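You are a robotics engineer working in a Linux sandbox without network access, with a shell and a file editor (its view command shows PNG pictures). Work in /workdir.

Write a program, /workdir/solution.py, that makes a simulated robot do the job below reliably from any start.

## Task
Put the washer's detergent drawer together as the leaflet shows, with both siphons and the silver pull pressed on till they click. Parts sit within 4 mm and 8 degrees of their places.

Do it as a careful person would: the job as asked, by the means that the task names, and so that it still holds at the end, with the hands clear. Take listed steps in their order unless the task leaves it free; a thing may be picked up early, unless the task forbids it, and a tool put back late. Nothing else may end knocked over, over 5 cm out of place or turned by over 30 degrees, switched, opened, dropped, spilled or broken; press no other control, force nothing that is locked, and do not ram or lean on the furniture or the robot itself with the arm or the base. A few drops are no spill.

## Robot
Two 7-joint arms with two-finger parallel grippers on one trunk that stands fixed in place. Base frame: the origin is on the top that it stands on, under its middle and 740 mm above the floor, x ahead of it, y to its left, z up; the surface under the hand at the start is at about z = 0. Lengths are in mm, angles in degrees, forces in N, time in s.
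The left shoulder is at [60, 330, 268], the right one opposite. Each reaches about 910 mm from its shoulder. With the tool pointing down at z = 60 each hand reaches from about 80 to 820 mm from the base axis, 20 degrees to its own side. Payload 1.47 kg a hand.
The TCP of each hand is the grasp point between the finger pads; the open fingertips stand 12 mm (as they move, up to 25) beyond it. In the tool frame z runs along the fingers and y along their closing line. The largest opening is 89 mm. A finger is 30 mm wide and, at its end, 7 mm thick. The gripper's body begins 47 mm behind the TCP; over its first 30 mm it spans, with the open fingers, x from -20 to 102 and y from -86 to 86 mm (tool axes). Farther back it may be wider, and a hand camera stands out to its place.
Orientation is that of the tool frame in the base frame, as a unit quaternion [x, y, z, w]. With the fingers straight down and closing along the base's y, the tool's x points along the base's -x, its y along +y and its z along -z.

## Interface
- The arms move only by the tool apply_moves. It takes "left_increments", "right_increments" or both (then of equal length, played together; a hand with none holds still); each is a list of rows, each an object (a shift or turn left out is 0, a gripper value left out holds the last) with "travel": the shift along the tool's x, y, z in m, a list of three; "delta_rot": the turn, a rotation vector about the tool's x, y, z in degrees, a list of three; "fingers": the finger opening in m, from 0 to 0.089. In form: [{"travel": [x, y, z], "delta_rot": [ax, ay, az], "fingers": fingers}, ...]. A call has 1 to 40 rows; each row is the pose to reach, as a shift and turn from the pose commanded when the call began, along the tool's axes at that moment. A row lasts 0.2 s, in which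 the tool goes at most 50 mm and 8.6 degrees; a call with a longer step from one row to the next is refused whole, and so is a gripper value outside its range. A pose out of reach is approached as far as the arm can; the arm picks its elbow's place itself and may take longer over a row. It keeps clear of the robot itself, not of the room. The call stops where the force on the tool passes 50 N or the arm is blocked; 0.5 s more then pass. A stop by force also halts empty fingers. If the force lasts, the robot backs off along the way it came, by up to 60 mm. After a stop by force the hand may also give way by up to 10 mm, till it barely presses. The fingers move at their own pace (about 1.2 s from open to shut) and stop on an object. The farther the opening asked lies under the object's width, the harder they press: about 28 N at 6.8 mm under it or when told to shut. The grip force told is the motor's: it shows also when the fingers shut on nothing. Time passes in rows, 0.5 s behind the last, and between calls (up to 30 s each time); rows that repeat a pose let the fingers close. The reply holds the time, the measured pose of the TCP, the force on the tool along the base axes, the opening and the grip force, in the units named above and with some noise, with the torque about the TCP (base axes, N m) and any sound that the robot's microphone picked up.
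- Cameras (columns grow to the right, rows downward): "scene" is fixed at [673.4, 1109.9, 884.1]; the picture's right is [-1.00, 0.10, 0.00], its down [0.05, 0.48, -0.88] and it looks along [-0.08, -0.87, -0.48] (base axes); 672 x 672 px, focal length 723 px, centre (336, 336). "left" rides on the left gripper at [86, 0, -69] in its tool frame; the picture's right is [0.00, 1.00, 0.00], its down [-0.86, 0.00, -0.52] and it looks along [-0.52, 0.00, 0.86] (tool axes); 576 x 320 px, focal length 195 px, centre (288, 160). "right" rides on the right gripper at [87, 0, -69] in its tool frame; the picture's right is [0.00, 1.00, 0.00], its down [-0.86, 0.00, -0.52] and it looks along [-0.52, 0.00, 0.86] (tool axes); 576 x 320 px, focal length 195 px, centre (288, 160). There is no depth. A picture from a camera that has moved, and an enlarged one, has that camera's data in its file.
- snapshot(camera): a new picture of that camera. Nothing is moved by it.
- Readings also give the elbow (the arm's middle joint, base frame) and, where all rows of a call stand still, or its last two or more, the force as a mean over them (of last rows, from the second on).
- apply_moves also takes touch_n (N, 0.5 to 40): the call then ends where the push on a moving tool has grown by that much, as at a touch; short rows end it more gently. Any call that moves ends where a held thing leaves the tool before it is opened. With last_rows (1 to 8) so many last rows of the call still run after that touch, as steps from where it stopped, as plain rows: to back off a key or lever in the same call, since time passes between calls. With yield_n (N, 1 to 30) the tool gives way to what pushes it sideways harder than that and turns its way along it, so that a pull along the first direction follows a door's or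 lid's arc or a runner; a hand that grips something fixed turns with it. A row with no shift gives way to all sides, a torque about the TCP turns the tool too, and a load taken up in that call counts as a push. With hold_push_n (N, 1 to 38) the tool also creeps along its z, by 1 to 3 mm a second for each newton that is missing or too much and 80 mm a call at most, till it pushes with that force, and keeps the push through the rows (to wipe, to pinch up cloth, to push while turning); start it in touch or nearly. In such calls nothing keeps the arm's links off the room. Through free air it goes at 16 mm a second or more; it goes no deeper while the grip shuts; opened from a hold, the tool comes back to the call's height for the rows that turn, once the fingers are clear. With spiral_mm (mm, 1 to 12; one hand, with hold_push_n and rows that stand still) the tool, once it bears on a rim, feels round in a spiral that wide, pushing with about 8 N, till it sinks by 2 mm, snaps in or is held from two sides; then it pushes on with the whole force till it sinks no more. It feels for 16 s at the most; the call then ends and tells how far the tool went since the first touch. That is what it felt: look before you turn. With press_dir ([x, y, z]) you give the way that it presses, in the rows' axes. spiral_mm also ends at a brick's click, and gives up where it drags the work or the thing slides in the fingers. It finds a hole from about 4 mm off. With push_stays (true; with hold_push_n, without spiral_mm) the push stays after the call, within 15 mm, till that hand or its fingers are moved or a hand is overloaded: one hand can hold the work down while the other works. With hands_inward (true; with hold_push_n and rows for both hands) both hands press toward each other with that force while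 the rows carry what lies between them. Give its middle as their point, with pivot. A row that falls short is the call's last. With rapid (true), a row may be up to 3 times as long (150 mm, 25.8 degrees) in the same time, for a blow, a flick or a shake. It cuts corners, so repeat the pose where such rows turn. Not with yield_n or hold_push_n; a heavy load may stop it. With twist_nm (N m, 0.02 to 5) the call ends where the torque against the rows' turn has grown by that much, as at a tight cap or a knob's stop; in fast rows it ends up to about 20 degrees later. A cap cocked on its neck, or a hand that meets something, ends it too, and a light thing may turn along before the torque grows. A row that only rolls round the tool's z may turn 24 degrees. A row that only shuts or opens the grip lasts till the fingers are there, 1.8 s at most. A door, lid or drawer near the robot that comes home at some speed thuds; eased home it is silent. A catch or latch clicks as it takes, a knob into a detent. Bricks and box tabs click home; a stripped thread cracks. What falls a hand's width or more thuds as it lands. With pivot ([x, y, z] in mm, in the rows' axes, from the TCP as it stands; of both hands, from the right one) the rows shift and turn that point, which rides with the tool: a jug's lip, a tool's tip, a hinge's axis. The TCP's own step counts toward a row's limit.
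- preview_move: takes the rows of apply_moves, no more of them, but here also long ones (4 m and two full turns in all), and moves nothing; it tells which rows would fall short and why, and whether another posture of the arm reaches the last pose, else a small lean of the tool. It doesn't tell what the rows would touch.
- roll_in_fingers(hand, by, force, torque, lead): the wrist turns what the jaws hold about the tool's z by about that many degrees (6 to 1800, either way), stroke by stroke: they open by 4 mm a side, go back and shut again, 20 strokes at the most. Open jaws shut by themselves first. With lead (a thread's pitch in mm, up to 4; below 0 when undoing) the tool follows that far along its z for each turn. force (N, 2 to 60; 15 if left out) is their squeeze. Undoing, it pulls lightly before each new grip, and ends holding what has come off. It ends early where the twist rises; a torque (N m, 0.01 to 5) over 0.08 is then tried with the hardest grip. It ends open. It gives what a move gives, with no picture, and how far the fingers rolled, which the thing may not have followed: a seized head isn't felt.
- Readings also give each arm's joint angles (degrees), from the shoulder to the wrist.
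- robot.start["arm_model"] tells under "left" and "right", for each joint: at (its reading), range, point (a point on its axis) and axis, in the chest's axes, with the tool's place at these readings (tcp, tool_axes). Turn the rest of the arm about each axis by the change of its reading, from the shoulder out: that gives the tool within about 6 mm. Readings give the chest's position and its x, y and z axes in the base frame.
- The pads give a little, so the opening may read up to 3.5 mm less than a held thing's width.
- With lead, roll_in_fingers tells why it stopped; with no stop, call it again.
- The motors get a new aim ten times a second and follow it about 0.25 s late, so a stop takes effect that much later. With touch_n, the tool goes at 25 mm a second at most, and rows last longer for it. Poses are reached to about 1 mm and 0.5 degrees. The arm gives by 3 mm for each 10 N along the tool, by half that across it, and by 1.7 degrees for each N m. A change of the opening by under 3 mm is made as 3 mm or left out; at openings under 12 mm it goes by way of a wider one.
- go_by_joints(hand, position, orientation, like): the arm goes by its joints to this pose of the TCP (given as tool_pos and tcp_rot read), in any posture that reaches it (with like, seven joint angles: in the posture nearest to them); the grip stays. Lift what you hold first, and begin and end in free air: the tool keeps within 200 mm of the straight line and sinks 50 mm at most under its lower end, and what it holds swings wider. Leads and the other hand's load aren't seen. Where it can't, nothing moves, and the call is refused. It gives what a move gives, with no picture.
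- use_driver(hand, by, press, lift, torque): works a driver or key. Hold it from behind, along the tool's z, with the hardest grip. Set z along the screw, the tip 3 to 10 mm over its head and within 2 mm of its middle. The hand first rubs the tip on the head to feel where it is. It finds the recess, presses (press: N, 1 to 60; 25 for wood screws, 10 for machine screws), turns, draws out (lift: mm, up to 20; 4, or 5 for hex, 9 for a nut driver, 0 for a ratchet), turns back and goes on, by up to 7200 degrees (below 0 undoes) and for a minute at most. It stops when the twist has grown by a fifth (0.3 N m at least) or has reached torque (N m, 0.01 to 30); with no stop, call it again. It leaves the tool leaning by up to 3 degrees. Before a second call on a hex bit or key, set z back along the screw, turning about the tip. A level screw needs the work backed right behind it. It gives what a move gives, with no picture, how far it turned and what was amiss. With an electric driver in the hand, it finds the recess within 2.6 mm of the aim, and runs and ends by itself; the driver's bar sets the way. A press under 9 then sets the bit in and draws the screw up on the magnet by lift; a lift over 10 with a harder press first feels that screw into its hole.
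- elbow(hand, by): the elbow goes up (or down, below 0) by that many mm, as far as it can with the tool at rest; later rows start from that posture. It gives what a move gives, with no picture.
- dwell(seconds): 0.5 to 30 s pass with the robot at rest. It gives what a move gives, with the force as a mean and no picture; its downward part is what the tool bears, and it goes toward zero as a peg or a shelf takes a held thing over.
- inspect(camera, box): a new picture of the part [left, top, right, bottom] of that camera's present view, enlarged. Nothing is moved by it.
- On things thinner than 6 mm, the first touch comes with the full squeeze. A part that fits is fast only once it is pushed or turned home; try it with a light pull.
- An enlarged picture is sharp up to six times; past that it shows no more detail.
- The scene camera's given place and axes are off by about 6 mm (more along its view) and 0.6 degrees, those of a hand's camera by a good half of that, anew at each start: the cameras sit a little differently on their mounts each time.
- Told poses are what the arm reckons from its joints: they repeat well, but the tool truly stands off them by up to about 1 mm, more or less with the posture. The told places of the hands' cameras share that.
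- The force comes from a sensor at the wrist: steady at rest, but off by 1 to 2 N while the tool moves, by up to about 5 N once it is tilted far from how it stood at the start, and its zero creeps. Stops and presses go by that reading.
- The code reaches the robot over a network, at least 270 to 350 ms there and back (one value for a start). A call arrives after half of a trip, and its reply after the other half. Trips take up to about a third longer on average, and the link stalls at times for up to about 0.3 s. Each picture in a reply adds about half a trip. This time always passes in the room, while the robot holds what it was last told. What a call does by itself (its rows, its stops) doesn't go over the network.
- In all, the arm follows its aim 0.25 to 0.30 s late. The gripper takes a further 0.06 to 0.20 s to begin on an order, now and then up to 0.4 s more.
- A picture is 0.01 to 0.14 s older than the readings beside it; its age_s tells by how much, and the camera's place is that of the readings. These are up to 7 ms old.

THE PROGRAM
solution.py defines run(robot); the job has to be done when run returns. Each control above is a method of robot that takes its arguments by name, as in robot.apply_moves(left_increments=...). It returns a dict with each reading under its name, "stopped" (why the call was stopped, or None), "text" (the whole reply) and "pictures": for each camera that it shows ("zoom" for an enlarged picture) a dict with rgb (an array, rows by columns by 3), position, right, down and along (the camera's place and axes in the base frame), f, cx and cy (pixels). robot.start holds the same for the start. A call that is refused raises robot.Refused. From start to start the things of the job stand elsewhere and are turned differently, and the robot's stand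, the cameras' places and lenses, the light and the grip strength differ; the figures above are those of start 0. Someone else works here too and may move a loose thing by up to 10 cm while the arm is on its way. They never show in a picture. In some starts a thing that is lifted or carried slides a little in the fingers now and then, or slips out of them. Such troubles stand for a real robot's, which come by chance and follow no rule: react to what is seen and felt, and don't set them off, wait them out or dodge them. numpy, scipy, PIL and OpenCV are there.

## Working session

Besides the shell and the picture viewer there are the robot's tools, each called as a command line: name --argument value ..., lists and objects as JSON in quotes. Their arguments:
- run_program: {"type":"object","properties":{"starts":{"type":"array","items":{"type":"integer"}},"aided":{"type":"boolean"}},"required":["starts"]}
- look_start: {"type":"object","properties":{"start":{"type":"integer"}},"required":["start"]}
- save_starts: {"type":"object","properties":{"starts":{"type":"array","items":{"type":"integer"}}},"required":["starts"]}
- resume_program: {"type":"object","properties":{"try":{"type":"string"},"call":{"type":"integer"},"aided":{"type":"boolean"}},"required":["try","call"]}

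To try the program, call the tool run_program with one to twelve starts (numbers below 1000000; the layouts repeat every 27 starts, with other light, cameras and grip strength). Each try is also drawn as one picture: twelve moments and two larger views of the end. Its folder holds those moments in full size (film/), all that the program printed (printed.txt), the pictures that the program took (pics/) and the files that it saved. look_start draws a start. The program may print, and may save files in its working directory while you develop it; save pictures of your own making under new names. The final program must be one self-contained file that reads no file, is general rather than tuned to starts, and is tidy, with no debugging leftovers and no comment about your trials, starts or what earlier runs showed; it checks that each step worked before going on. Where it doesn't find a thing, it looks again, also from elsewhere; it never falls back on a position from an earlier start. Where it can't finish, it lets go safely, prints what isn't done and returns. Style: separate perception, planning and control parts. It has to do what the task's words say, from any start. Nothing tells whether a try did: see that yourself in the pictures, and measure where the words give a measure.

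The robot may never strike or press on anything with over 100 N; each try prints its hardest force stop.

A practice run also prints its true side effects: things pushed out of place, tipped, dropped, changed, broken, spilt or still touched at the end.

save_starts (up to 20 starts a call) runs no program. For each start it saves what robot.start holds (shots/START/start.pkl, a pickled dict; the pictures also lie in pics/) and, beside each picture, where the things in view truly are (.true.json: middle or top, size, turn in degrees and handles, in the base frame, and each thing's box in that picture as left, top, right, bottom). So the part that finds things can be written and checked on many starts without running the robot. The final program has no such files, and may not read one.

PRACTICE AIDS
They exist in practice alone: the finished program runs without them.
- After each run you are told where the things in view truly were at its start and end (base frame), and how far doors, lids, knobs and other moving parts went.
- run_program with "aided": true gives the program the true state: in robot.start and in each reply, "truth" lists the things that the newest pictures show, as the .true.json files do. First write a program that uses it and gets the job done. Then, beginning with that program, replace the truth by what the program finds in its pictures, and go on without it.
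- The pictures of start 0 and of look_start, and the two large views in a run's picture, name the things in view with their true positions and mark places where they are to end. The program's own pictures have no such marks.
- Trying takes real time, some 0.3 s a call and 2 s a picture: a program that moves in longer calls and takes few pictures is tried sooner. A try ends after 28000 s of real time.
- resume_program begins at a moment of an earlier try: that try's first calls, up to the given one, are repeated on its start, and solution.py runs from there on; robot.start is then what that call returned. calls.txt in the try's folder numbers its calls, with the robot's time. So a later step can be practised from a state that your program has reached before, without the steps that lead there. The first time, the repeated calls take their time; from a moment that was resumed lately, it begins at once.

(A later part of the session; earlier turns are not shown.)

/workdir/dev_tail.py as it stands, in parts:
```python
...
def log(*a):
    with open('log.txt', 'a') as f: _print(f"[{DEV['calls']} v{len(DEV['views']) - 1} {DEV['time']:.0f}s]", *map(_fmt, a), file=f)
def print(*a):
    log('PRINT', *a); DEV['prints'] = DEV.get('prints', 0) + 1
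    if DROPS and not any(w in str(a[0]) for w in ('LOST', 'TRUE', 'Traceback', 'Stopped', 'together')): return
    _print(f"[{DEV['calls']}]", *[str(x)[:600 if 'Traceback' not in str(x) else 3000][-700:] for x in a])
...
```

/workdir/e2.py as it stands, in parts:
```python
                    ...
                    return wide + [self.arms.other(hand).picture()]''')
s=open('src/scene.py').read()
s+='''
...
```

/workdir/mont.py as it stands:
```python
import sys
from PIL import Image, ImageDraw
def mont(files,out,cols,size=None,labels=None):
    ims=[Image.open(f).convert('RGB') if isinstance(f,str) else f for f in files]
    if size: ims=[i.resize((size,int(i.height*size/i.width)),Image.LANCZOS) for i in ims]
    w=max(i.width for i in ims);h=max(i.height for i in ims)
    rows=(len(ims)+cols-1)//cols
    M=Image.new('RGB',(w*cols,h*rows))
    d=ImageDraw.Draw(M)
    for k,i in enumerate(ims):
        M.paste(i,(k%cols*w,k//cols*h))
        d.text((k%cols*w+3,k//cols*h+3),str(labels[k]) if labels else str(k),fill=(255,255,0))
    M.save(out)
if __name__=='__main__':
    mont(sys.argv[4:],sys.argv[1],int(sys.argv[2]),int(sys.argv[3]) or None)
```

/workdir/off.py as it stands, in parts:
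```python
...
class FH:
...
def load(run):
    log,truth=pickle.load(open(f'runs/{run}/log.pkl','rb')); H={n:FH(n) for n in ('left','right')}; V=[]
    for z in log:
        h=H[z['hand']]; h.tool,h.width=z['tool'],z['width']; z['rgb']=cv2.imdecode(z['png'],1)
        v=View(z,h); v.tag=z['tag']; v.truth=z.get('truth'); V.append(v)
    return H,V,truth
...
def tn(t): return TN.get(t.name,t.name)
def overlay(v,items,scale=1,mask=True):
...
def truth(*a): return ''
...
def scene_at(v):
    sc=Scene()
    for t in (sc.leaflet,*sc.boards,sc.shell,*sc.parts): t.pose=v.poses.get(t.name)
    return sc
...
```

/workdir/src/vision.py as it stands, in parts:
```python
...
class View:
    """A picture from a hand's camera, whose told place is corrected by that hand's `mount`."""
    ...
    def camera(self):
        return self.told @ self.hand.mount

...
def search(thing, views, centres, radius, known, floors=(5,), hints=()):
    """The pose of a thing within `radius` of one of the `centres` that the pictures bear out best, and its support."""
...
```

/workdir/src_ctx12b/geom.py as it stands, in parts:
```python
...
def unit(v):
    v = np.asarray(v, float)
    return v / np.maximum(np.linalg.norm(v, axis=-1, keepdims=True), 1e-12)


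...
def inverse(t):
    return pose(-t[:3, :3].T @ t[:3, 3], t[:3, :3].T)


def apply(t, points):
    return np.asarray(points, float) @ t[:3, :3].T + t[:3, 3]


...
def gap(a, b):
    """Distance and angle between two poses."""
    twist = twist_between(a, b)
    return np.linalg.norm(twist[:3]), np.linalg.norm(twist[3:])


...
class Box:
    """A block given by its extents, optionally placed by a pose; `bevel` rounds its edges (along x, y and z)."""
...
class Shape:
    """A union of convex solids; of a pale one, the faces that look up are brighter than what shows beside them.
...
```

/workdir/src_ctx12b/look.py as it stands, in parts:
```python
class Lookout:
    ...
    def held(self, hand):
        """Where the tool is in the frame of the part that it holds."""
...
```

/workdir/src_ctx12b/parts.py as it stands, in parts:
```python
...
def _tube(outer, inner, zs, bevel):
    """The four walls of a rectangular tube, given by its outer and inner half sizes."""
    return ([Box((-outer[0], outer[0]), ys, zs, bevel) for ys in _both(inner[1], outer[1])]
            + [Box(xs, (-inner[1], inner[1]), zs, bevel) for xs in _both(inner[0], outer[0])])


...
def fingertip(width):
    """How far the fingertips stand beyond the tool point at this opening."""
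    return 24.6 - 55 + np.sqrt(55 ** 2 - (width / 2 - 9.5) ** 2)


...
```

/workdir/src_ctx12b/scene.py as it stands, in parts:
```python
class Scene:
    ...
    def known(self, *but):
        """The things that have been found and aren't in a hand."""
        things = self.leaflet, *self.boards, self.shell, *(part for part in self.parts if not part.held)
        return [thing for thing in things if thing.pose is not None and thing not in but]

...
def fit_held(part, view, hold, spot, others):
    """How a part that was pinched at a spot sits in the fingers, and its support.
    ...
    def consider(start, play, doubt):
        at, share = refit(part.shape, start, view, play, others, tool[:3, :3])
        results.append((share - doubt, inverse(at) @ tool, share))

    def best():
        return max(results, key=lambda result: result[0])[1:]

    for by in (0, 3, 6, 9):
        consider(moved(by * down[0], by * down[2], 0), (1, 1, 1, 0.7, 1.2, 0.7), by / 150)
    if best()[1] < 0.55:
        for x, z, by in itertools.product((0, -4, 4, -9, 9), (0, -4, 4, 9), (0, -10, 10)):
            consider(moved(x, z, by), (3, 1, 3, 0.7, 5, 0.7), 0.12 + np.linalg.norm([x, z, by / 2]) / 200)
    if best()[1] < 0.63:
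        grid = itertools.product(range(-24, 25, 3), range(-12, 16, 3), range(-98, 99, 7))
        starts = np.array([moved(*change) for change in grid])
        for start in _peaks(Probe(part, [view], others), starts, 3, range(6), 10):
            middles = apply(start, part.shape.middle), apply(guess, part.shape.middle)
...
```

```bash
cd /workdir && cat > t81.py <<'E'
import re,glob,numpy as np
rows=[]
for f in sorted(glob.glob('runs/0[2-4]*/log.txt')):
    for m in re.finditer(r'(recheck|MOVED) shell (\S+) (\S+) \|T d=\[([^\]]*)\] tilt \S+ dyaw (\S+)',open(f).read()):
        d=np.array(m[4].split(),float); rows.append((float(m[2]),float(m[3]),np.hypot(*d[:2]),abs(float(m[5]))))
R=np.array(rows); R=R[R[:,1]>40]; print(len(R))
for lo,hi in ((0,1.5),(1.5,2.5),(2.5,3.5),(3.5,5),(5,10),(10,999)):
    s=R[(R[:,2]>=lo)&(R[:,2]<hi),0]
    if len(s): print(lo,hi,len(s),np.percentile(s,[0,2,10,50,90,100]).round(2))
rows=[]
for f in sorted(glob.glob('runs/0[2-4]*/log.txt')):
    for m in re.finditer(r'follow shell (\S+) \[([^\]]*)\] \|T d=\[([^\]]*)\]',open(f).read()):
        d=np.array(m[3].split(),float); rows.append((float(m[1]),np.hypot(*d[:2]),f))
E=np.array([r[:2] for r in rows]); print(len(E),np.percentile(E[:,1],[50,90,99,100]))
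import collections
print(collections.Counter(r[2] for r in rows if r[1]>3 and r[0]>0.28))
E
python t81.py; grep -h "way in" runs/0[3]*/printed.txt | sed 's/^\[[0-9]*\] //' | sort | uniq -c; ls runs | grep -c '^03'; grep -n "catch" runs/039_start1035/log.txt | head -5
```

```text
957
0 1.5 771 [0.2  0.3  0.38 0.51 0.64 0.87]
1.5 2.5 178 [0.26 0.33 0.38 0.5  0.62 0.86]
2.5 3.5 5 [0.34 0.34 0.36 0.41 0.48 0.51]
5 10 3 [0.33 0.33 0.33 0.34 0.47 0.5 ]
1957 [0.98994949 1.80277564 3.13559952 6.52763357]
Counter({'runs/021_start14/log.txt': 11, 'runs/041_start1039/log.txt': 3, 'runs/026_start44/log.txt': 2, 'runs/021_start11/log.txt': 1, 'runs/021_start12/log.txt': 1, 'runs/021_start36/log.txt': 1, 'runs/022_start26/log.txt': 1, 'runs/025_start128/log.txt': 1, 'runs/026_start27/log.txt': 1, 'runs/026_start32/log.txt': 1})
      2 The front panel: it doesn't find its way in.
      6 The release catch: it doesn't find its way in.
      1 The slotted cover: it doesn't find its way in.
47
14:[53 v21 134s] find release catch 240 0.68 [2.06 2.06 2.05 2.05] |T d=[-0.4 -1.4 0.8] tilt 86/87 dyaw 0.3
39:[101 v46 234s] recheck release catch 0.47 125.50 |T d=[-0.4 -1.4 0.8] tilt 86/87 dyaw 0.3
88:[165 v63 368s] recheck release catch 0.60 251.00 |T d=[-0.4 -1.4 0.8] tilt 86/87 dyaw 0.3
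125:[212 v72 458s] CHECKPOINT release catch real 727s
126:[220 v75 473s] find release catch 38 0.85 [2.78 2.78 2.77 2.77] |T d=[-0.4 -0.9 0.5] tilt 87/87 dyaw 0.1
```

```bash
cd /workdir && awk '/CHECKPOINT release catch/,/CHECKPOINT orange/' runs/039_start1035/log.txt | grep -v 'recheck\|in view' | cut -c1-200; for r in runs/03*; do if grep -q "catch: it doesn't find" $r/printed.txt 2>/dev/null; then echo $r $(grep -c "catch: it doesn't find" $r/printed.txt); fi; done; grep -l "catch: it doesn't find" runs/0[12]*/log.txt
```

```text
[212 v72 458s] CHECKPOINT release catch real 727s
[220 v75 473s] find release catch 38 0.85 [2.78 2.78 2.77 2.77] |T d=[-0.4 -0.9 0.5] tilt 87/87 dyaw 0.1
[222 v77 473s] plan left PASS cost 20.3 grip 6.3 w21 pick tilt 3 open 37 c1.1 skims False
[226 v78 514s] confirm release catch 0.71 [ 0.01 0.03 0.36 -0.42 0.52 -0.15] |T d=[-0.3 -0.9 0.5] tilt 88/87 dyaw -0.0
[226 v78 514s] settled 0 [0.09 0.27 0.38]
[227 v78 517s] down [-0.08 0.06 -0.36 0.19 0.31 0.32]
[228 v78 519s] shut 21.30 [-0.7 -0.2 0.6]
[230 v79 521s] held 0.80 21.30 [-1.71 -0.02 1.61 -0.15 -0.13 0.23] |T d=[-1.6 -1.8 -1.1] tilt 88/87 dyaw -0.6
[230 v79 521s] meeting [521.74 17.52 133.11] [-0.06 -0.71 -0.7 ] [-0.06 0.71 -0.7 ] 16 15.00 14.81
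[236 v80 532s] held 0.79 20.90 [-0.1 0.58 -0.72 -0.03 0.33 -0.18] |T d=[-0.6 0. -1.5] tilt 45/44 dyaw 0.4
[240 v81 542s] offered release catch 0.73 [ 0.35 -1.85 2.8 -1.38 0.6 0.63] |T d=[ 0.1 -1.5 1.7] tilt 43/44 dyaw 1.2
[242 v81 547s] over [-0.13 -0.03 0.2 -0.03 -0.3 -0.29] [-0.2 -0.3 0.3]
[243 v81 549s] shut 16.00 [-0.3 0.1 0.4]
[246 v82 554s] held 0.76 16.00 [-0.32 0.29 -0.07 0.26 -0.87 -0.01] |T d=[ 0.1 -1.2 1.8] tilt 43/44 dyaw 1.0
[251 v83 565s] held 0.75 16.00 [-0.89 1.46 3.2 0.2 -0.4 0.25] |T d=[-0.4 -0.4 0.2] tilt 0/2 dyaw 0.0
[252 v84 565s] follow shell 0.68 [ 1.59 1.48 0.28 0.02 -0.01 0.38] |T d=[0.8 0.9 0.5] tilt 0/0 dyaw 0.6
[254 v84 571s] settled 2 [0.21 0.14 0.55]
[255 v85 571s] held 0.80 16.00 [ 0.33 -0.42 0.03 0.11 -0.5 -0.03] |T d=[ 0.1 -0.1 -0. ] tilt 1/2 dyaw -0.3
[256 v86 571s] follow shell 0.70 [ 0.12 -0.42 0.15 0.02 -0. 0.09] |T d=[0.9 0.5 0.6] tilt 0/0 dyaw 0.7
[260 v86 580s] settled 4 [0.08 0.26 0.1 ]
[261 v86 584s] lead 21.55 [0. 0.1 0.5] [ 0.46 -0.07 -21.55 0.23 -0.13 -0.16]
[262 v86 588s] in -0.65 [-0.5 0. 0.5] [-0.04 -0.37 0.65 0.23 -0.13 -0.16]
[265 v87 593s] follow shell 0.73 [ 0.22 0.19 0.08 0.01 -0.01 -0.05] |T d=[1.1 0.7 0.7] tilt 0/0 dyaw 0.6
[266 v88 593s] glance release catch 0.79 [0.14 0.29 0.69 0.93 0.11 0.33] |T d=[1. 0.1 1.4] tilt 1/0 dyaw -0.1
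[266 v88 593s] CHECK release catch True [0.21 0.68 0.99]
[266 v88 593s] CHECKPOINT orange flap real 976s
runs/038_start1032 1
runs/038_start1035 3
runs/039_start1038 2
runs/028_start1003/log.txt
```

```bash
cd /workdir && cat > t82.py <<'E'
# relative error of the held part against the shell at the last look before insertion
import re,glob,numpy as np,collections
out=collections.defaultdict(list)
for f in sorted(glob.glob('runs/0[2-4]*/log.txt')):
    part=held=shell=None
    for l in open(f):
        if m:=re.search(r'confirm (\w+ \w+)',l): part=m[1]
        if m:=re.search(r'\] held (\S+) \S+ \[([^\]]*)\] \|T d=\[([^\]]*)\]',l): held=np.array(m[3].split(),float),float(m[1])
        if m:=re.search(r'follow shell (\S+) \[([^\]]*)\] \|T d=\[([^\]]*)\]',l): shell=np.array(m[3].split(),float)
        if (m:=re.search(r'\] in (\S+) ',l)) and held is not None and shell is not None and part: out[part].append((np.hypot(*(held[0]-shell)[:2]),float(m[1]),held[1],f))
for p,v in out.items():
    a=np.array([x[:3] for x in v]); print(f'{p:15}',len(a),'err',np.percentile(a[:,0],[50,90,100]).round(1),'high',(a[:,1]>20).sum(),'share',np.percentile(a[:,2],[0,10,50]).round(2))
print([ (round(x[0],1),x[1],x[2],x[3][5:-8]) for x in out['release catch'] if x[1]>20 or x[0]>1.9])
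E
python t82.py
```

```text
Traceback (most recent call last):
  File "/workdir/t82.py", line 10, in <module>
    if (m:=re.search(r'\] in (\S+) ',l)) and held is not None and shell is not None and part: out[part].append((np.hypot(*(held[0]-shell)[:2]),float(m[1]),held[1],f))
                                                                                                                                               ~~~~~^^^^^^
ValueError: could not convert string to float: 'view'
```

```bash
cd /workdir && sed -i "s/\\\\] in (\\\\S+) /\\\\] in (-?\\\\d\\\\S*) /" t82.py && python t82.py; awk '/CHECKPOINT release catch/,/CHECKPOINT orange/' runs/039_start1038/log.txt | grep -v 'recheck\|in view' | cut -c1-200
```

```text
pink siphon     46 err [0.7 1.2 1.7] high 0 share [0.59 0.7  0.78]
blue siphon     44 err [0.9 1.8 2.4] high 0 share [0.52 0.73 0.8 ]
release catch   43 err [1.2 2.6 3.3] high 3 share [0.71 0.76 0.83]
orange flap     43 err [0.7 1.4 1.7] high 1 share [0.69 0.73 0.77]
teal flap       42 err [0.6 1.5 2.1] high 0 share [0.62 0.73 0.8 ]
dark sieve      41 err [0.6 1.6 2.9] high 0 share [0.64 0.7  0.8 ]
slotted cover   42 err [0.7 1.1 1.8] high 0 share [0.67 0.7  0.78]
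gel cup         46 err [0.9 1.6 1.8] high 1 share [0.59 0.62 0.73]
front panel     45 err [0.8 1.7 7.3] high 0 share [0.58 0.64 0.72]
silver pull     33 err [0.8 2.  3.1] high 0 share [0.62 0.66 0.72]
[(np.float64(3.2), -2.0, 0.84, '023_start56'), (np.float64(2.3), -1.0, 0.77, '024_start51'), (np.float64(1.9), -0.47, 0.87, '025_start105'), (np.float64(2.6), 2.21, 0.85, '025_start87'), (np.float64(3.3), 28.06, 0.81, '028_start1003'), (np.float64(2.4), -0.37, 0.86, '028_start1007'), (np.float64(2.5), 1.94, 0.89, '039_start1033'), (np.float64(3.2), 25.49, 0.84, '039_start1038'), (np.float64(2.9), 26.02, 0.85, '039_start1038'), (np.float64(2.6), -1.17, 0.82, '039_start1038')]
[157 v54 338s] CHECKPOINT release catch real 547s
[164 v57 348s] find release catch 38 0.74 [2.39 2.39 2.39 2.39] |T d=[-0.8 0.3 0. ] tilt 1/0 dyaw -2.6
[166 v59 348s] plan left to seat cost 3.0 grip 0.0 w16 pick tilt 1 camup False open 32 c1.8 | place tilt 0 open 32 drop 0 c1.2
[170 v60 358s] confirm release catch 0.75 [ 0.44 0.15 -0.23 0.03 -0.28 0.62] |T d=[-0.4 0.4 -0.2] tilt 1/0 dyaw -1.9
[171 v60 361s] settled 1 [0.21 0.03 0.38]
[172 v60 364s] down [-0.11 -0.21 0.08 0.25 0.18 -0.32]
[173 v60 366s] shut 15.90 [-0.2 -0.2 0.3]
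[175 v61 368s] held 0.85 15.90 [-1.57 -0.18 1.5 -0.65 0.55 0.22] |T d=[-0.9 0.8 -1.7] tilt 0/0 dyaw 0.2
[180 v62 373s] held 0.85 15.90 [-0.27 0.55 -0.05 0.51 0.52 -0.16] |T d=[-0.8 2.5 -1.4] tilt 1/1 dyaw -0.2
[181 v63 373s] follow shell 0.60 [ 0.04 -0.3 0.12 0. -0.01 0.1 ] |T d=[-0.8 -0.1 0.6] tilt 0/0 dyaw -0.2
[183 v63 379s] settled 2 [0.36 0.75 0.31]
[184 v64 379s] held 0.84 15.90 [-0.42 0.34 0.02 -0.04 0.69 -0.06] |T d=[-0.6 2.8 -1.3] tilt 1/1 dyaw -0.3
[185 v65 379s] follow shell 0.60 [ 0.09 -0.28 0.06 0.01 -0.01 0.1 ] |T d=[-0.7 -0.4 0.7] tilt 0/0 dyaw -0.1
[188 v65 386s] settled 3 [0.25 0.08 0.47]
[189 v65 390s] in 25.49 [ 0. -0.2 0.5] [ 0.19 0.28 -25.49 -0.18 0.02 -0.37]
[189 v65 390s] PRINT The release catch: it doesn't find its way in.
[202 v68 406s] find shell 130 0.53 [1.96 1.96 1.19 1.15] |T d=[-0.2 -0. 0. ] tilt 0/0 dyaw -0.3
[205 v71 406s] held 0.86 15.90 [ 0.08 0.87 -0.17 0.59 -0.26 -0.14] |T d=[-0. 2.3 -1.3] tilt 15/15 dyaw -0.2
[208 v72 414s] held 0.87 15.90 [ 0.11 0.05 0.36 0.12 0.87 -0.04] |T d=[ 0. 2.7 -1.8] tilt 1/1 dyaw -0.3
[209 v73 414s] follow shell 0.58 [-0.29 -0.24 0.11 0. -0.01 0.13] |T d=[-0.4 -0.3 0.1] tilt 0/0 dyaw -0.2
[211 v73 420s] settled 2 [0.73 0.57 0.39]
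[212 v74 420s] held 0.85 15.90 [-0.12 0.27 0.07 0.14 0.9 -0.06] |T d=[-0.5 2.4 -2.3] tilt 0/2 dyaw 0.1
[213 v75 420s] follow shell 0.55 [-0.09 -0.21 0.16 0. -0.02 0.12] |T d=[-0.5 -0.5 0.3] tilt 0/0 dyaw -0.1
[214 v75 424s] settled 1 [0.15 0.29 0.07]
[215 v75 427s] in 26.02 [ 0. -0.3 0.5] [ -0.22 0.62 -26.02 0.22 -0.21 0.26]
[215 v75 427s] PRINT The release catch: it doesn't find its way in.
[228 v78 444s] find shell 130 0.54 [1.96 1.96 1.19 1.13] |T d=[-0.1 -0. -0. ] tilt 0/0 dyaw -0.3
[231 v81 444s] held 0.88 15.90 [ 0.08 0.15 -0.76 0.33 -0.24 -0.04] |T d=[ 0.1 2.7 -0.9] tilt 14/15 dyaw -0.1
[234 v82 452s] held 0.86 15.90 [-0.19 0.47 0.31 0.44 0.98 -0.02] |T d=[-0.9 2.6 -2.2] tilt 1/1 dyaw -0.2
[235 v83 452s] follow shell 0.54 [-0.17 -0.09 0.16 0. -0.01 0.09] |T d=[-0.3 -0.1 0.2] tilt 0/0 dyaw -0.2
[237 v83 458s] settled 2 [0.34 0.42 0.45]
[238 v84 458s] held 0.82 15.90 [-0.07 0.2 -0.38 0.24 -0.13 -0.03] |T d=[-0.1 2.5 -1.6] tilt 1/2 dyaw -0.3
[239 v85 458s] follow shell 0.57 [-0.16 -0. 0.21 0.01 -0.02 0.11] |T d=[-0.5 -0.1 0.4] tilt 0/0 dyaw -0.1
[241 v85 463s] settled 2 [0.1 0.28 0.2 ]
[242 v85 466s] lead 22.54 [ 0. -0.3 0. ] [ 0.41 0.09 -22.54 0.11 0.26 -0.35]
[243 v85 471s] in -1.17 [-0.4 -0.2 0.1] [-0.09 0.27 1.17 0.18 0.34 -0.35]
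[246 v86 475s] follow shell 0.59 [ 0.14 -1.9 0.13 0.01 -0.02 0.11] |T d=[-0.3 -0. 0.5] tilt 0/0 dyaw 0.0
[247 v87 475s] glance release catch 0.79 [ 0.12 -0.01 0.72 0.29 -0.18 0.05] |T d=[ 0.2 -0.1 1.2] tilt 0/0 dyaw 0.1
[247 v87 475s] CHECK release catch True [0.14 0.72 0.35]
[247 v87 475s] CHECKPOINT orange flap real 719s
```

```bash
cd /workdir && cat > t83.py <<'E'
import re,glob,numpy as np,collections
np.set_printoptions(precision=2,suppress=True,linewidth=200)
out=collections.defaultdict(list)
for f in sorted(glob.glob('runs/0[2-4]*/log.txt')):
    part=None; fresh=False
    for l in open(f):
        if m:=re.search(r'confirm (\w+ \w+).*\|T d=\[([^\]]*)\] tilt (\d+)',l): part=m[1]; fresh=True; tilt=int(m[3]); d0=np.array(m[2].split(),float)
        if fresh and (m:=re.search(r'v(\d+) \d+s\] held (\S+) (\S+) \[([^\]]*)\] \|T d=\[([^\]]*)\]',l)):
            out[part,round(float(m[3])),tilt>20].append(np.r_[np.array(m[4].split(),float),float(m[2])]); fresh=False
for p,v in sorted(out.items()):
    a=np.array(v)
    if len(a)>2: print(f'{str(p):34}',len(a),np.median(a,axis=0),'mad',np.median(abs(a-np.median(a,axis=0)),axis=0)[:3]*1.5)
E
python t83.py; cat src/geom.py | sed -n 60,212p
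```

```text
('blue siphon', 17, True)          13 [-0.09 -0.46  0.18  0.    0.4   0.06  0.8 ] mad [0.24 0.37 0.36]
('blue siphon', 20, True)          3 [-0.09 -0.11  0.36 -0.06 -0.24 -0.01  0.78] mad [0.   0.34 0.31]
('blue siphon', 21, True)          41 [-0.2  -0.04  0.26  0.   -0.13  0.05  0.79] mad [0.32 0.46 0.24]
('dark sieve', 4, False)           48 [0.04 0.07 0.01 0.01 0.15 0.11 0.79] mad [0.27 0.56 0.19]
('dark sieve', 62, True)           7 [-0.37  0.25  1.26 -0.03  0.46 -0.01  0.76] mad [0.92 0.68 0.41]
('front panel', 14, False)         48 [ 0.04  0.14 -0.2   0.09  0.1  -0.03  0.71] mad [0.3  0.64 0.32]
('front panel', 45, True)          3 [-0.19  0.15  0.59  0.08 -0.01 -0.2   0.71] mad [0.2  0.02 0.2 ]
('front panel', 58, True)          5 [ 0.26  0.25  0.73 -0.13 -0.19  0.16  0.83] mad [0.2  1.46 0.54]
('gel cup', 50, False)             51 [ 0.02  0.05  0.31  0.04  0.06 -0.03  0.69] mad [0.29 0.39 0.39]
('orange flap', 4, False)          46 [ 0.01 -0.11 -0.02 -0.07 -0.2   0.04  0.77] mad [0.22 0.45 0.18]
('orange flap', 42, True)          6 [ 0.3  -0.18  0.53  0.15  0.17 -0.14  0.8 ] mad [0.49 0.49 0.15]
('pink siphon', 21, True)          7 [-0.06 -0.36  0.35  0.01  0.59 -0.14  0.75] mad [0.29 0.29 0.28]
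('pink siphon', 24, True)          8 [-0.24 -0.14  0.35  0.07 -0.02  0.14  0.8 ] mad [0.15 0.28 0.32]
('pink siphon', 25, True)          41 [-0.31  0.07  0.46  0.02 -0.05  0.03  0.77] mad [0.32 0.3  0.3 ]
('release catch', 16, False)       32 [-0.29 -0.15  0.44  0.04  0.18 -0.01  0.83] mad [0.25 0.58 0.36]
('release catch', 16, True)        3 [-0.17  0.39  0.65  0.03  0.1   0.    0.8 ] mad [0.28 0.04 0.24]
('release catch', 21, True)        14 [-0.26 -0.02  0.33  0.01 -0.04 -0.07  0.81] mad [0.41 0.41 0.49]
('release catch', 26, False)       3 [-1.61 -0.15  2.02 -0.34  0.7  -0.04  0.86] mad [0.28 0.2  0.02]
('silver pull', 22, True)          19 [-0.26  0.27 -0.01  0.05 -0.09 -0.02  0.73] mad [0.26 0.71 0.54]
('silver pull', 32, False)         36 [ 0.06  0.01  0.35  0.02 -0.09  0.04  0.72] mad [0.35 0.83 0.49]
('slotted cover', 6, False)        54 [-0.01  0.    0.15 -0.07  0.   -0.02  0.75] mad [0.27 0.38 0.3 ]
('teal flap', 4, False)            49 [0.17 0.06 0.02 0.08 0.07 0.   0.81] mad [0.32 0.83 0.21]
    return pose(t[:3, 3] + twist[:3], turn(twist[3:]) @ t[:3, :3])


def twist_between(a, b):
    return np.r_[b[:3, 3] - a[:3, 3], rotvec(b[:3, :3] @ a[:3, :3].T)]


def gap(a, b):
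    """Distance and angle between two poses."""
    twist = twist_between(a, b)
    return np.linalg.norm(twist[:3]), np.linalg.norm(twist[3:])


def yaw_of(t):
    return np.degrees(np.arctan2(t[1, 0], t[0, 0]))


def angle(a, b):
    return np.degrees(np.arccos(np.clip(np.dot(a, b), -1, 1)))


class Box:
    """A block given by its extents, optionally placed by a pose; `bevel` rounds its edges (along x, y and z)."""

    def __init__(self, xs, ys, zs, bevel=0.3, at=None):
        limits = np.sort(np.array([xs, ys, zs], float), axis=1)
        self.half = (limits[:, 1] - limits[:, 0]) / 2
        self.frame = (np.eye(4) if at is None else at) @ pose(limits.mean(axis=1))
        self.bevel = np.broadcast_to(bevel, 3)

    def planes(self):
        normals = np.vstack([self.frame[:3, :3].T, -self.frame[:3, :3].T])
        return normals, normals @ self.frame[:3, 3] + np.tile(self.half, 2)

    def distance(self, points):
        over = np.abs(apply(inverse(self.frame), points)) - self.half
        return np.linalg.norm(np.maximum(over, 0), axis=-1) + np.minimum(over.max(axis=-1), 0)

    def skin(self, step):
        axes = [np.linspace(-h, h, int(np.ceil(2 * h / step)) + 1) for h in self.half]
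        grid = np.stack(np.meshgrid(*axes), -1).reshape(-1, 3)
        return apply(self.frame, grid[(np.abs(grid) >= self.half - 1e-6).any(axis=1)])

    def edges(self, step):
        """Rows of: centre of the rounding, tangent, both faces' normals, radius, limb side (0 for a true edge)."""
        rows, axes = [], self.frame[:3, :3].T
        for k, (a, b) in itertools.product(range(3), itertools.product((-1, 1), repeat=2)):
            i, j, r = (k + 1) % 3, (k + 2) % 3, self.bevel[k]
            length = max(self.half[k] - max(self.bevel[i], self.bevel[j]), 0)
            count = max(int(2 * length / step + 0.6), 2 if length > 0.8 else 0)
            for s in ((np.arange(count) + 0.5) / max(count, 1) * 2 - 1) * length:
                centre = s * axes[k] + a * (self.half[i] - r) * axes[i] + b * (self.half[j] - r) * axes[j]
                rows.append(np.r_[self.frame[:3, 3] + centre, axes[k], a * axes[i], b * axes[j], r, 0])
        return rows


class Rod:
    """An upright cylinder."""

    def __init__(self, x, y, radius, zs, bevel=0.3):
        self.centre = np.array([x, y, np.mean(zs)])
        self.radius, self.half, self.bevel = radius, abs(zs[1] - zs[0]) / 2, bevel

    @staticmethod
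    def _ring(count):
        angles = np.arange(count) * 2 * np.pi / count
        return np.c_[np.cos(angles), np.sin(angles), 0 * angles]

    def planes(self):
        normals = np.vstack([self._ring(12), Z, -Z])
        return normals, normals @ self.centre + np.r_[np.full(12, 0.965 * self.radius), self.half, self.half]

    def distance(self, points):
        d = points - self.centre
        over = np.stack([np.hypot(d[..., 0], d[..., 1]) - self.radius, np.abs(d[..., 2]) - self.half], -1)
        return np.linalg.norm(np.maximum(over, 0), axis=-1) + np.minimum(over.max(axis=-1), 0)

    def skin(self, step):
        ring = self._ring(max(8, int(2 * np.pi * self.radius / step))) * self.radius
        heights = np.linspace(-self.half, self.half, int(np.ceil(2 * self.half / step)) + 1)
        return self.centre + np.vstack([ring + h * Z for h in heights] + [self.half * Z, -self.half * Z])

    def edges(self, step):
        rows, r = [], self.bevel
        for out, end in itertools.product(self._ring(2 * int(np.pi * self.radius / step + 3.77)), (-1, 1)):
            centre = self.centre + (self.radius - r) * out + end * (self.half - r) * Z
            rows.append(np.r_[centre, cross(Z, out), out, end * Z, r, 0])
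        count = int(2 * self.half / step + 0.77)
        for s, side in itertools.product(((np.arange(count) + 0.5) / count * 2 - 1) * (self.half - r), (-1, 1)):
            rows.append(np.r_[self.centre + s * Z, Z, X, Y, self.radius, side])
        return rows


class Shape:
    """A union of convex solids; of a pale one, the faces that look up are brighter than what shows beside them.

    Where fine stripes cover a face, `stripes` holds samples of them, each a point, their direction and the normal.
    """

    def __init__(self, solids, step=3.0, pale=False, stripes=()):
        self.solids, self.step, self.pale = solids, step, pale
        self.stripes = [np.r_[point, along, normal, normal, 0, 0] for point, along, normal in stripes]
        planes = [s.planes() for s in solids]
        self.normals = np.vstack([n for n, _ in planes]).astype(np.float32)
        self.offsets = np.concatenate([d for _, d in planes]).astype(np.float32)
        self.first_plane = np.cumsum([0] + [len(d) for _, d in planes[:-1]])
        self.skin = np.vstack([s.skin(6.0) for s in solids])
        self.low, self.high = self.skin.min(axis=0), self.skin.max(axis=0)
        self.middle = (self.low + self.high) / 2
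        self.radius = np.linalg.norm(self.skin - self.middle, axis=1).max()
        self._edges = None

    def distance(self, points):
        return np.min([s.distance(points) for s in self.solids], axis=0)

    @property
    def edges(self):
        """Samples of the convex edges and round limbs that lie on the union's surface."""
        if self._edges is None:
            rows = np.array([row for s in self.solids for row in s.edges(self.step)])
            centre, n1, n2, r, limb = rows[:, :3], rows[:, 6:9], rows[:, 9:12], rows[:, 12:13], rows[:, 13] != 0
            corner = centre + r * (n1 + n2)
            beside = [corner + 0.1 * (a * n1 + b * n2) for a, b in ((1, 1), (1, -1), (-1, 1))]
            free = np.all([self.distance(p) > 0 for p in beside], axis=0)
            self._edges = rows[np.where(limb, self.distance(centre + (r + 0.1) * X) > 0, free)]
        return self._edges

    def pierced(self, eye, points, beyond=False):
        """Whether the lines of sight from eye to the points (or on past them) pass through the shape."""
        room = self.offsets - self.normals @ eye.astype(np.float32)
        rate = (points - eye).astype(np.float32) @ self.normals.T
        with np.errstate(divide="ignore", invalid="ignore"):
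            at = room / rate
        enter = np.maximum.reduceat(np.where(rate < 0, at, 0), self.first_plane, axis=1)
        leave = np.minimum.reduceat(np.where(rate >= 0, at, np.inf), self.first_plane, axis=1)
        return (np.maximum(enter, 0) < np.minimum(leave, np.inf if beyond else 1)).any(axis=1)

    def visible_edges(self, eye):
        """Points, tangents and outward directions of the edges seen from eye, and which of them are outline."""
        e = self.edges
        centre, tangent, n1, n2, r, side = e[:, :3], e[:, 3:6], e[:, 6:9], e[:, 9:12], e[:, 12:13], e[:, 13]
        sight = unit(eye - centre)
        across = unit(cross(tangent, sight))
        f1, f2, limb = (n1 * sight).sum(1), (n2 * sight).sum(1), side != 0
        across *= np.where(limb, side, np.sign((across * (n1 + n2)).sum(1)))[:, None]
        contour = limb | (f1 * f2 < 0)
        points = centre + r * np.where(contour[:, None], across, unit(n1 + n2))
        probe = np.where(limb[:, None], centre + (r + 0.2) * across, centre + (r + 0.1) * (n1 + n2))
        crease = (np.minimum(f1, f2) > 0) & (r[:, 0] < 2)
        index = np.flatnonzero((contour | crease) & (np.abs((tangent * sight).sum(1)) < 0.97))
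        index = index[~self.pierced(eye, probe[index])]
        outline = contour[index] & ~self.pierced(eye, probe[index] + 0.6 * across[index], beyond=True)
        return points[index], tangent[index], across[index], outline, index
```

```bash
cd /workdir && cat > t84.py <<'E'
# collect held views at the seat
import re
exec(open('off.py').read())
cases=[]
for r in sorted(glob.glob('runs/0[2-4]*')):
    if not os.path.exists(r+'/log.pkl') or not os.path.exists(r+'/log.txt'): continue
    L,T=pickle.load(open(r+'/log.pkl','rb')); part=first=last=shell=None; fresh=False; chain=[]
    for l in open(r+'/log.txt'):
        if m:=re.search(r'(?:confirm|offered) (\w+ \w+)',l): part=m[1]; chain=[]
        if m:=re.search(r'v(\d+) \d+s\] held (\S+) (\S+) \[([^\]]*)\] \|T d=\[([^\]]*)\]',l): chain.append(int(m[1]))
        if m:=re.search(r'follow (?:shell|front panel) (\S+) \[([^\]]*)\] \|T d=\[([^\]]*)\]',l): shell=np.array(m[3].split(),float)
        if (m:=re.search(r'\] in (-?\d\S*) ',l)) and chain and shell is not None and part and 'poses' in L[chain[0]]:
            cases.append((r[5:],part,[L[i] for i in chain[:1]+chain[1:][-3:]],shell))
pickle.dump(cases,open('runs/tmp/heldcases.pkl','wb')); print(len(cases))
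E
OMP_NUM_THREADS=1 python t84.py; cat > t85.py <<'E'
import collections
exec(open('off.py').read())
def log(*a): pass
cases=pickle.load(open('runs/tmp/heldcases.pkl','rb'))
def view(z):
    h=FH(z['hand']); h.tool,h.width,h.mount,h.white=z['tool'],z['width'],z['mount'],z['white']; z=dict(z,rgb=cv2.imdecode(z['png'],1)); v=View(z,h); v.poses=z['poses']; v.truth=z['truth']; return v
S=open('src/scene.py').read()
variants={'old':S,
 'x.5':S.replace('(1, 1, 1, 0.7, 1.2, 0.7)','(0.5, 1, 1, 0.7, 1.2, 0.7)'),
 'x.3':S.replace('(1, 1, 1, 0.7, 1.2, 0.7)','(0.3, 1, 1, 0.7, 1.2, 0.7)'),
 'x.2':S.replace('(1, 1, 1, 0.7, 1.2, 0.7)','(0.2, 1, 0.7, 0.7, 1.2, 0.7)')}
names=list(variants)[int(sys.argv[1])::2]
for name in names:
    exec(variants[name]); out=collections.defaultdict(list)
    for run,pn,chain,shell in cases:
        V=[view(z) for z in chain]; sc=scene_at(V[0]); p=next(p for p in sc.parts if p.name==pn); p.held=True
        if p.pose is None or tn(p) not in V[-1].truth: continue
        hold=inverse(p.pose)@V[0].tool; spot=apply(hold,(fingertip(V[0].hand.width)-5)*Z)
        for v in V:
            o=[t for t in scene_at(v).known() if t.name!=pn]
            new,sh=fit_held(p,v,hold,spot,o)
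            if sh<0.45: new=hold
            d,by=gap(new,hold)
            if d>2 or by>4: hold=new
        e=apply(v.tool@inverse(new),p.shape.middle)-v.truth[tn(p)]['centre']
        out[pn].append((np.hypot(*(e-shell)[:2]),sh))
    print(name,'all',np.percentile([x[0] for v in out.values() for x in v],[50,90,97,100]))
    for p,v in out.items():
        a=np.array(v); print(f'   {p:15}',len(a),'err',np.percentile(a[:,0],[50,90,100]).round(1),'share',np.percentile(a[:,1],[0,10,50]).round(2),flush=True)
E
export OMP_NUM_THREADS=1 OPENBLAS_NUM_THREADS=1; python t85.py 0 > o0.txt & python t85.py 1 > o1.txt; wait; cat o0.txt o1.txt
```

```text
425
old all [0.79 1.71 2.56 7.32]
   pink siphon     46 err [0.7 1.1 1.7] share [0.59 0.7  0.78]
   blue siphon     44 err [0.9 1.8 2.4] share [0.52 0.74 0.8 ]
   release catch   43 err [1.2 2.6 3.4] share [0.71 0.76 0.83]
   orange flap     43 err [0.7 1.4 1.8] share [0.69 0.73 0.77]
   teal flap       42 err [0.6 1.6 2.2] share [0.62 0.73 0.8 ]
   dark sieve      41 err [0.6 1.7 2.8] share [0.64 0.7  0.8 ]
   slotted cover   42 err [0.6 1.1 1.9] share [0.67 0.7  0.78]
   gel cup         46 err [0.9 1.6 1.8] share [0.59 0.62 0.73]
   front panel     45 err [0.8 1.7 7.3] share [0.58 0.64 0.72]
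   silver pull     33 err [0.9 2.3 3.2] share [0.62 0.66 0.72]
x.3 all [0.8  1.62 2.24 7.37]
   pink siphon     46 err [0.9 1.2 2.6] share [0.59 0.68 0.75]
   blue siphon     44 err [0.9 2.  3.6] share [0.51 0.72 0.79]
   release catch   43 err [0.9 1.5 3.1] share [0.7  0.74 0.82]
   orange flap     43 err [0.8 1.4 2. ] share [0.69 0.72 0.77]
   teal flap       42 err [0.8 1.6 2.2] share [0.62 0.73 0.79]
   dark sieve      41 err [0.7 1.7 2.8] share [0.65 0.71 0.8 ]
   slotted cover   42 err [0.6 1.1 3.3] share [0.67 0.71 0.77]
   gel cup         46 err [0.8 1.6 1.7] share [0.58 0.61 0.71]
   front panel     45 err [1.  1.8 7.4] share [0.58 0.62 0.69]
   silver pull     33 err [0.9 2.  2.3] share [0.61 0.66 0.7 ]
x.5 all [0.8  1.61 2.28 7.33]
   pink siphon     46 err [0.8 1.2 2.4] share [0.59 0.69 0.77]
   blue siphon     44 err [0.9 1.9 3.4] share [0.51 0.74 0.79]
   release catch   43 err [1.  1.6 3. ] share [0.7  0.75 0.82]
   orange flap     43 err [0.8 1.4 2. ] share [0.69 0.71 0.77]
   teal flap       42 err [0.7 1.6 2.2] share [0.62 0.73 0.79]
   dark sieve      41 err [0.6 1.7 4.7] share [0.59 0.71 0.8 ]
   slotted cover   42 err [0.6 1.1 2.2] share [0.66 0.71 0.78]
   gel cup         46 err [0.8 1.6 1.8] share [0.57 0.62 0.72]
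   front panel     45 err [0.9 1.7 7.3] share [0.58 0.63 0.7 ]
   silver pull     33 err [0.9 1.8 2.8] share [0.61 0.66 0.7 ]
x.2 all [0.79 1.61 2.23 7.38]
   pink siphon     46 err [0.9 1.3 2.7] share [0.63 0.68 0.75]
   blue siphon     44 err [0.9 2.  3.6] share [0.48 0.72 0.78]
   release catch   43 err [0.9 1.5 6. ] share [0.63 0.73 0.8 ]
   orange flap     43 err [0.8 1.4 2. ] share [0.69 0.72 0.77]
   teal flap       42 err [0.8 1.6 2.2] share [0.62 0.72 0.78]
   dark sieve      41 err [0.6 1.7 2.8] share [0.59 0.7  0.8 ]
   slotted cover   42 err [0.6 1.1 3.1] share [0.66 0.69 0.77]
   gel cup         46 err [0.8 1.5 1.7] share [0.57 0.61 0.7 ]
   front panel     45 err [1.1 1.8 7.4] share [0.56 0.6  0.68]
   silver pull     33 err [0.9 2.  2.3] share [0.6  0.64 0.7 ]
```

```bash
cd /workdir && cat > t86.py <<'E'
import collections
exec(open('off.py').read())
def log(*a): pass
cases=[c for c in pickle.load(open('runs/tmp/heldcases.pkl','rb')) if c[1]=='release catch']
def view(z):
    h=FH(z['hand']); h.tool,h.width,h.mount,h.white=z['tool'],z['width'],z['mount'],z['white']; z=dict(z,rgb=cv2.imdecode(z['png'],1)); v=View(z,h); v.poses=z['poses']; v.truth=z['truth']; return v
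VV=[[view(z) for z in c[2]] for c in cases]
def shape(tx=10.6,ty=5.75,cx=13,cy=8,z0=36,z1=48,b=1.4,tb=0.3):
    return Shape(_tube((tx,ty),(7.6,2.75),(0,z0),tb)+[Box((-cx,cx),(-cy,cy),(z0,z1),b)],2.0)
ims=[]
for kw in eval(sys.argv[1]):
    sh_=shape(**kw); out=[]
    for (run,pn,chain,shell),V in zip(cases,VV):
        sc=scene_at(V[0]); p=sc.parts[2]; p.held=True; p.shape=sh_
        if p.pose is None or tn(p) not in V[-1].truth: continue
        hold0=hold=inverse(p.pose)@V[0].tool; spot=apply(hold,(fingertip(V[0].hand.width)-5)*Z)
        for v in V:
            o=[t for t in scene_at(v).known() if t.name!=pn]
            new,sh=fit_held(p,v,hold,spot,o)
            if sh<0.45: new=hold
            d,by=gap(new,hold)
            if d>2 or by>4: hold=new
        at=v.tool@inverse(new); e=apply(at,p.shape.middle)-v.truth[tn(p)]['centre']
        los=unit(apply(at,p.shape.middle)-v.camera[:3,3])
        out.append((np.hypot(*(e-shell)[:2]),sh,(e-shell*(1,1,0))@los))
        if not kw and out[-1][0]>2.2: ims.append(overlay(v,[(sh_,at)],scale=2,mask=False).crop((200,0,950,640)))
    a=np.array(out); print(kw,'err',np.percentile(a[:,0],[50,90,100]).round(2),'share',a[:,1].mean().round(3),'los',a[:,2].mean().round(2),a[:,2].std().round(2),flush=True)
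if ims: mont(ims[:6],'pics/m.png',3,600,list(range(6)))
E
export OMP_NUM_THREADS=1 OPENBLAS_NUM_THREADS=1; python t86.py "[{},dict(b=2),dict(b=1),dict(cx=12.8),dict(cy=7.8),dict(z0=36.5)]" > o0.txt & python t86.py "[dict(tx=10.4),dict(ty=5.55),dict(tb=1),dict(tx=10.4,ty=5.55),dict(z1=47.6),dict(z0=35.5)]" > o1.txt; wait; cat o0.txt o1.txt
```

```text
{} err [1.22 2.62 3.36] share 0.822 los 1.67 1.17
{'b': 2} err [0.86 1.71 3.16] share 0.826 los 0.72 0.89
{'b': 1} err [1.64 2.94 3.48] share 0.817 los 2.23 1.35
{'cx': 12.8} err [1.08 2.37 3.31] share 0.817 los 1.18 1.09
{'cy': 7.8} err [1.25 2.59 3.25] share 0.837 los 1.63 1.15
{'z0': 36.5} err [1.19 2.58 3.52] share 0.82 los 1.49 1.15
{'tx': 10.4} err [1.08 2.54 3.32] share 0.817 los 1.41 1.16
{'ty': 5.55} err [1.1  2.35 5.27] share 0.777 los 1.25 1.29
{'tb': 1} err [1.04 2.09 3.06] share 0.81 los 1.27 0.99
{'tx': 10.4, 'ty': 5.55} err [0.95 1.76 5.33] share 0.774 los 1.05 1.13
{'z1': 47.6} err [0.91 1.87 4.78] share 0.82 los 1.05 1.01
{'z0': 35.5} err [1.36 2.81 3.08] share 0.82 los 1.85 1.25
```

View /workdir/pics/m.png

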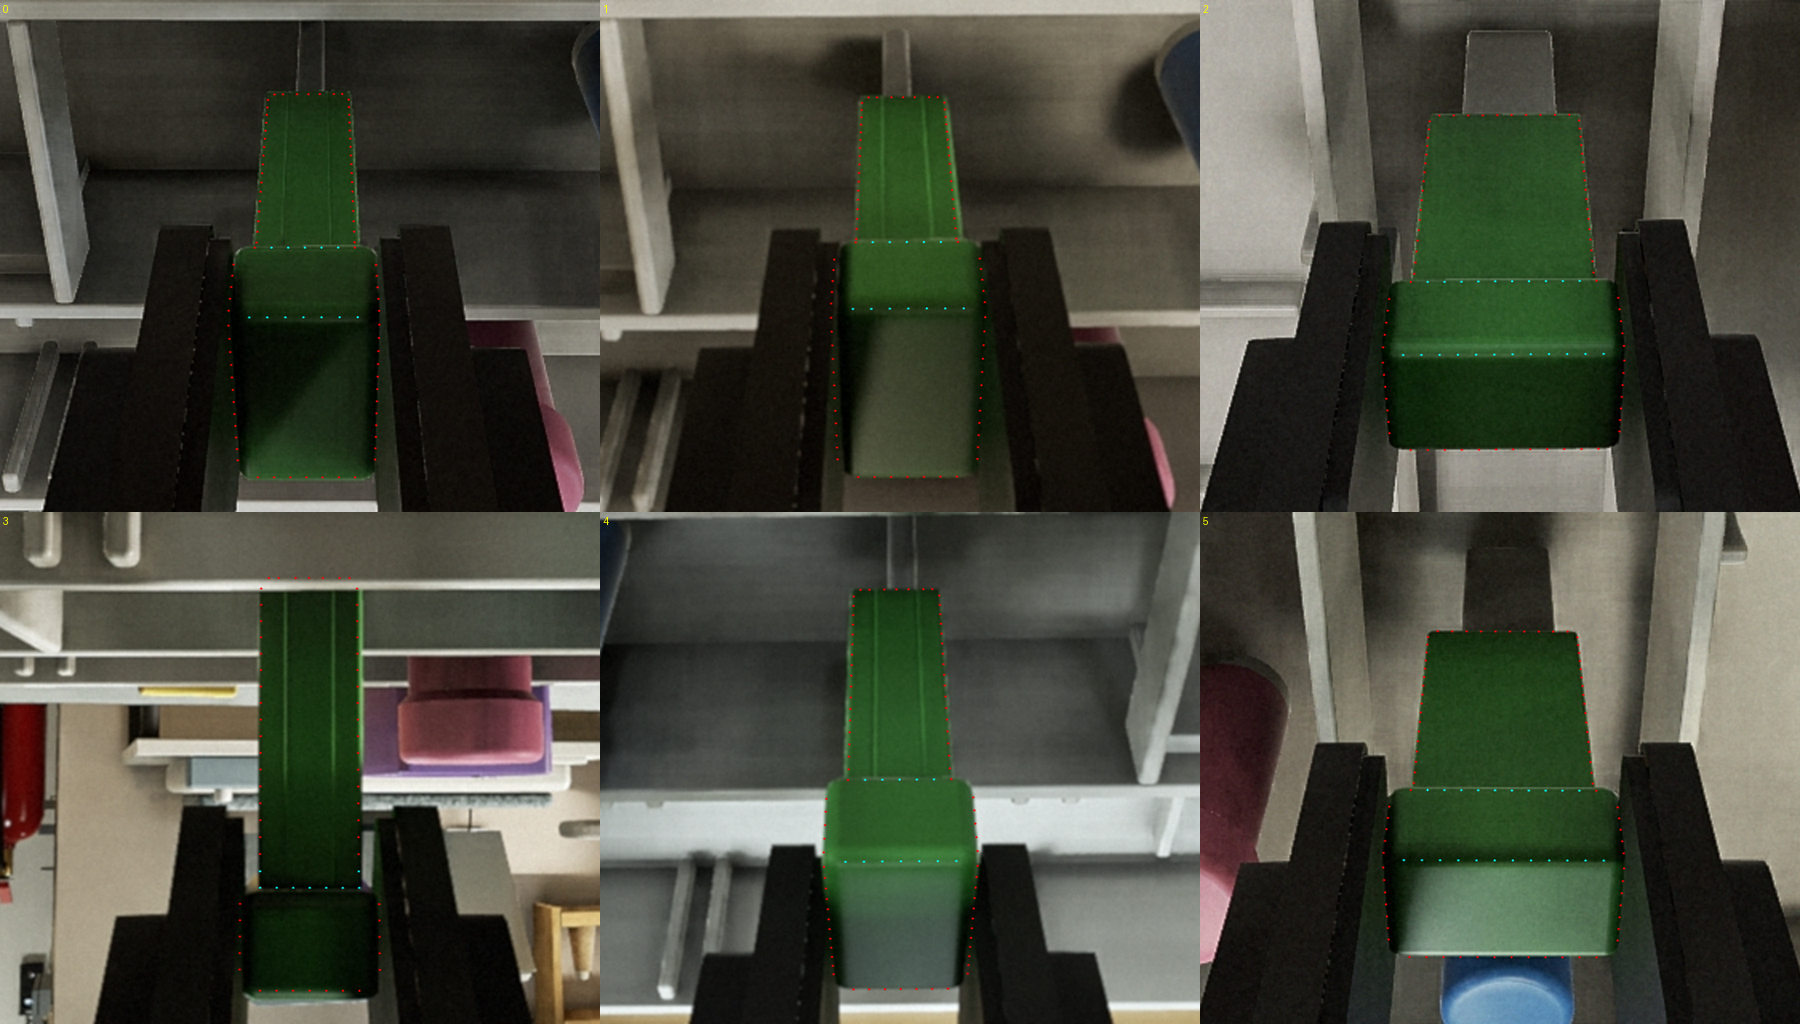

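```bash
cd /workdir && export OMP_NUM_THREADS=1 OPENBLAS_NUM_THREADS=1; python t86.py "[dict(b=1.95),dict(b=2.2),dict(b=2.4),dict(b=2.8),dict(b=1.95,cy=7.8),dict(b=2.4,cy=7.8),dict(b=2.2,cy=7.85)]" > o0.txt & python t86.py "[dict(b=2,tx=10.5),dict(b=2,tx=10.5,ty=5.85),dict(b=2.4,ty=5.85),dict(b=2.4,tb=0.5,ty=5.85),dict(b=2.2,tx=10.5,ty=5.9,cy=7.85),dict(b=2,tb=0.6),dict(b=2.4,tx=10.75)]" > o1.txt; wait; cat o0.txt o1.txt
```

```text
{'b': 1.95} err [0.89 1.77 4.76] share 0.818 los 0.81 0.93
{'b': 2.2} err [0.83 1.53 3.11] share 0.823 los 0.6 0.78
{'b': 2.4} err [0.84 1.91 3.05] share 0.82 los 0.6 1.06
{'b': 2.8} err [0.87 1.69 2.92] share 0.806 los 0.72 1.03
{'b': 1.95, 'cy': 7.8} err [1.02 1.82 4.64] share 0.834 los 1.02 1.15
{'b': 2.4, 'cy': 7.8} err [0.81 1.65 3.02] share 0.835 los 0.65 0.85
{'b': 2.2, 'cy': 7.85} err [0.87 1.59 3.06] share 0.833 los 0.6 0.76
{'b': 2, 'tx': 10.5} err [0.83 1.6  3.12] share 0.825 los 0.67 0.9
{'b': 2, 'tx': 10.5, 'ty': 5.85} err [0.92 1.62 4.71] share 0.828 los 0.82 1.13
{'b': 2.4, 'ty': 5.85} err [0.8  1.82 3.42] share 0.826 los 0.57 0.9
{'b': 2.4, 'tb': 0.5, 'ty': 5.85} err [0.81 1.76 3.33] share 0.825 los 0.6 1.04
{'b': 2.2, 'tx': 10.5, 'ty': 5.9, 'cy': 7.85} err [0.81 1.53 4.81] share 0.836 los 0.71 1.08
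{'b': 2, 'tb': 0.6} err [0.87 1.56 3.03] share 0.822 los 0.62 0.83
{'b': 2.4, 'tx': 10.75} err [0.86 1.74 3.11] share 0.819 los 0.68 1.0
```

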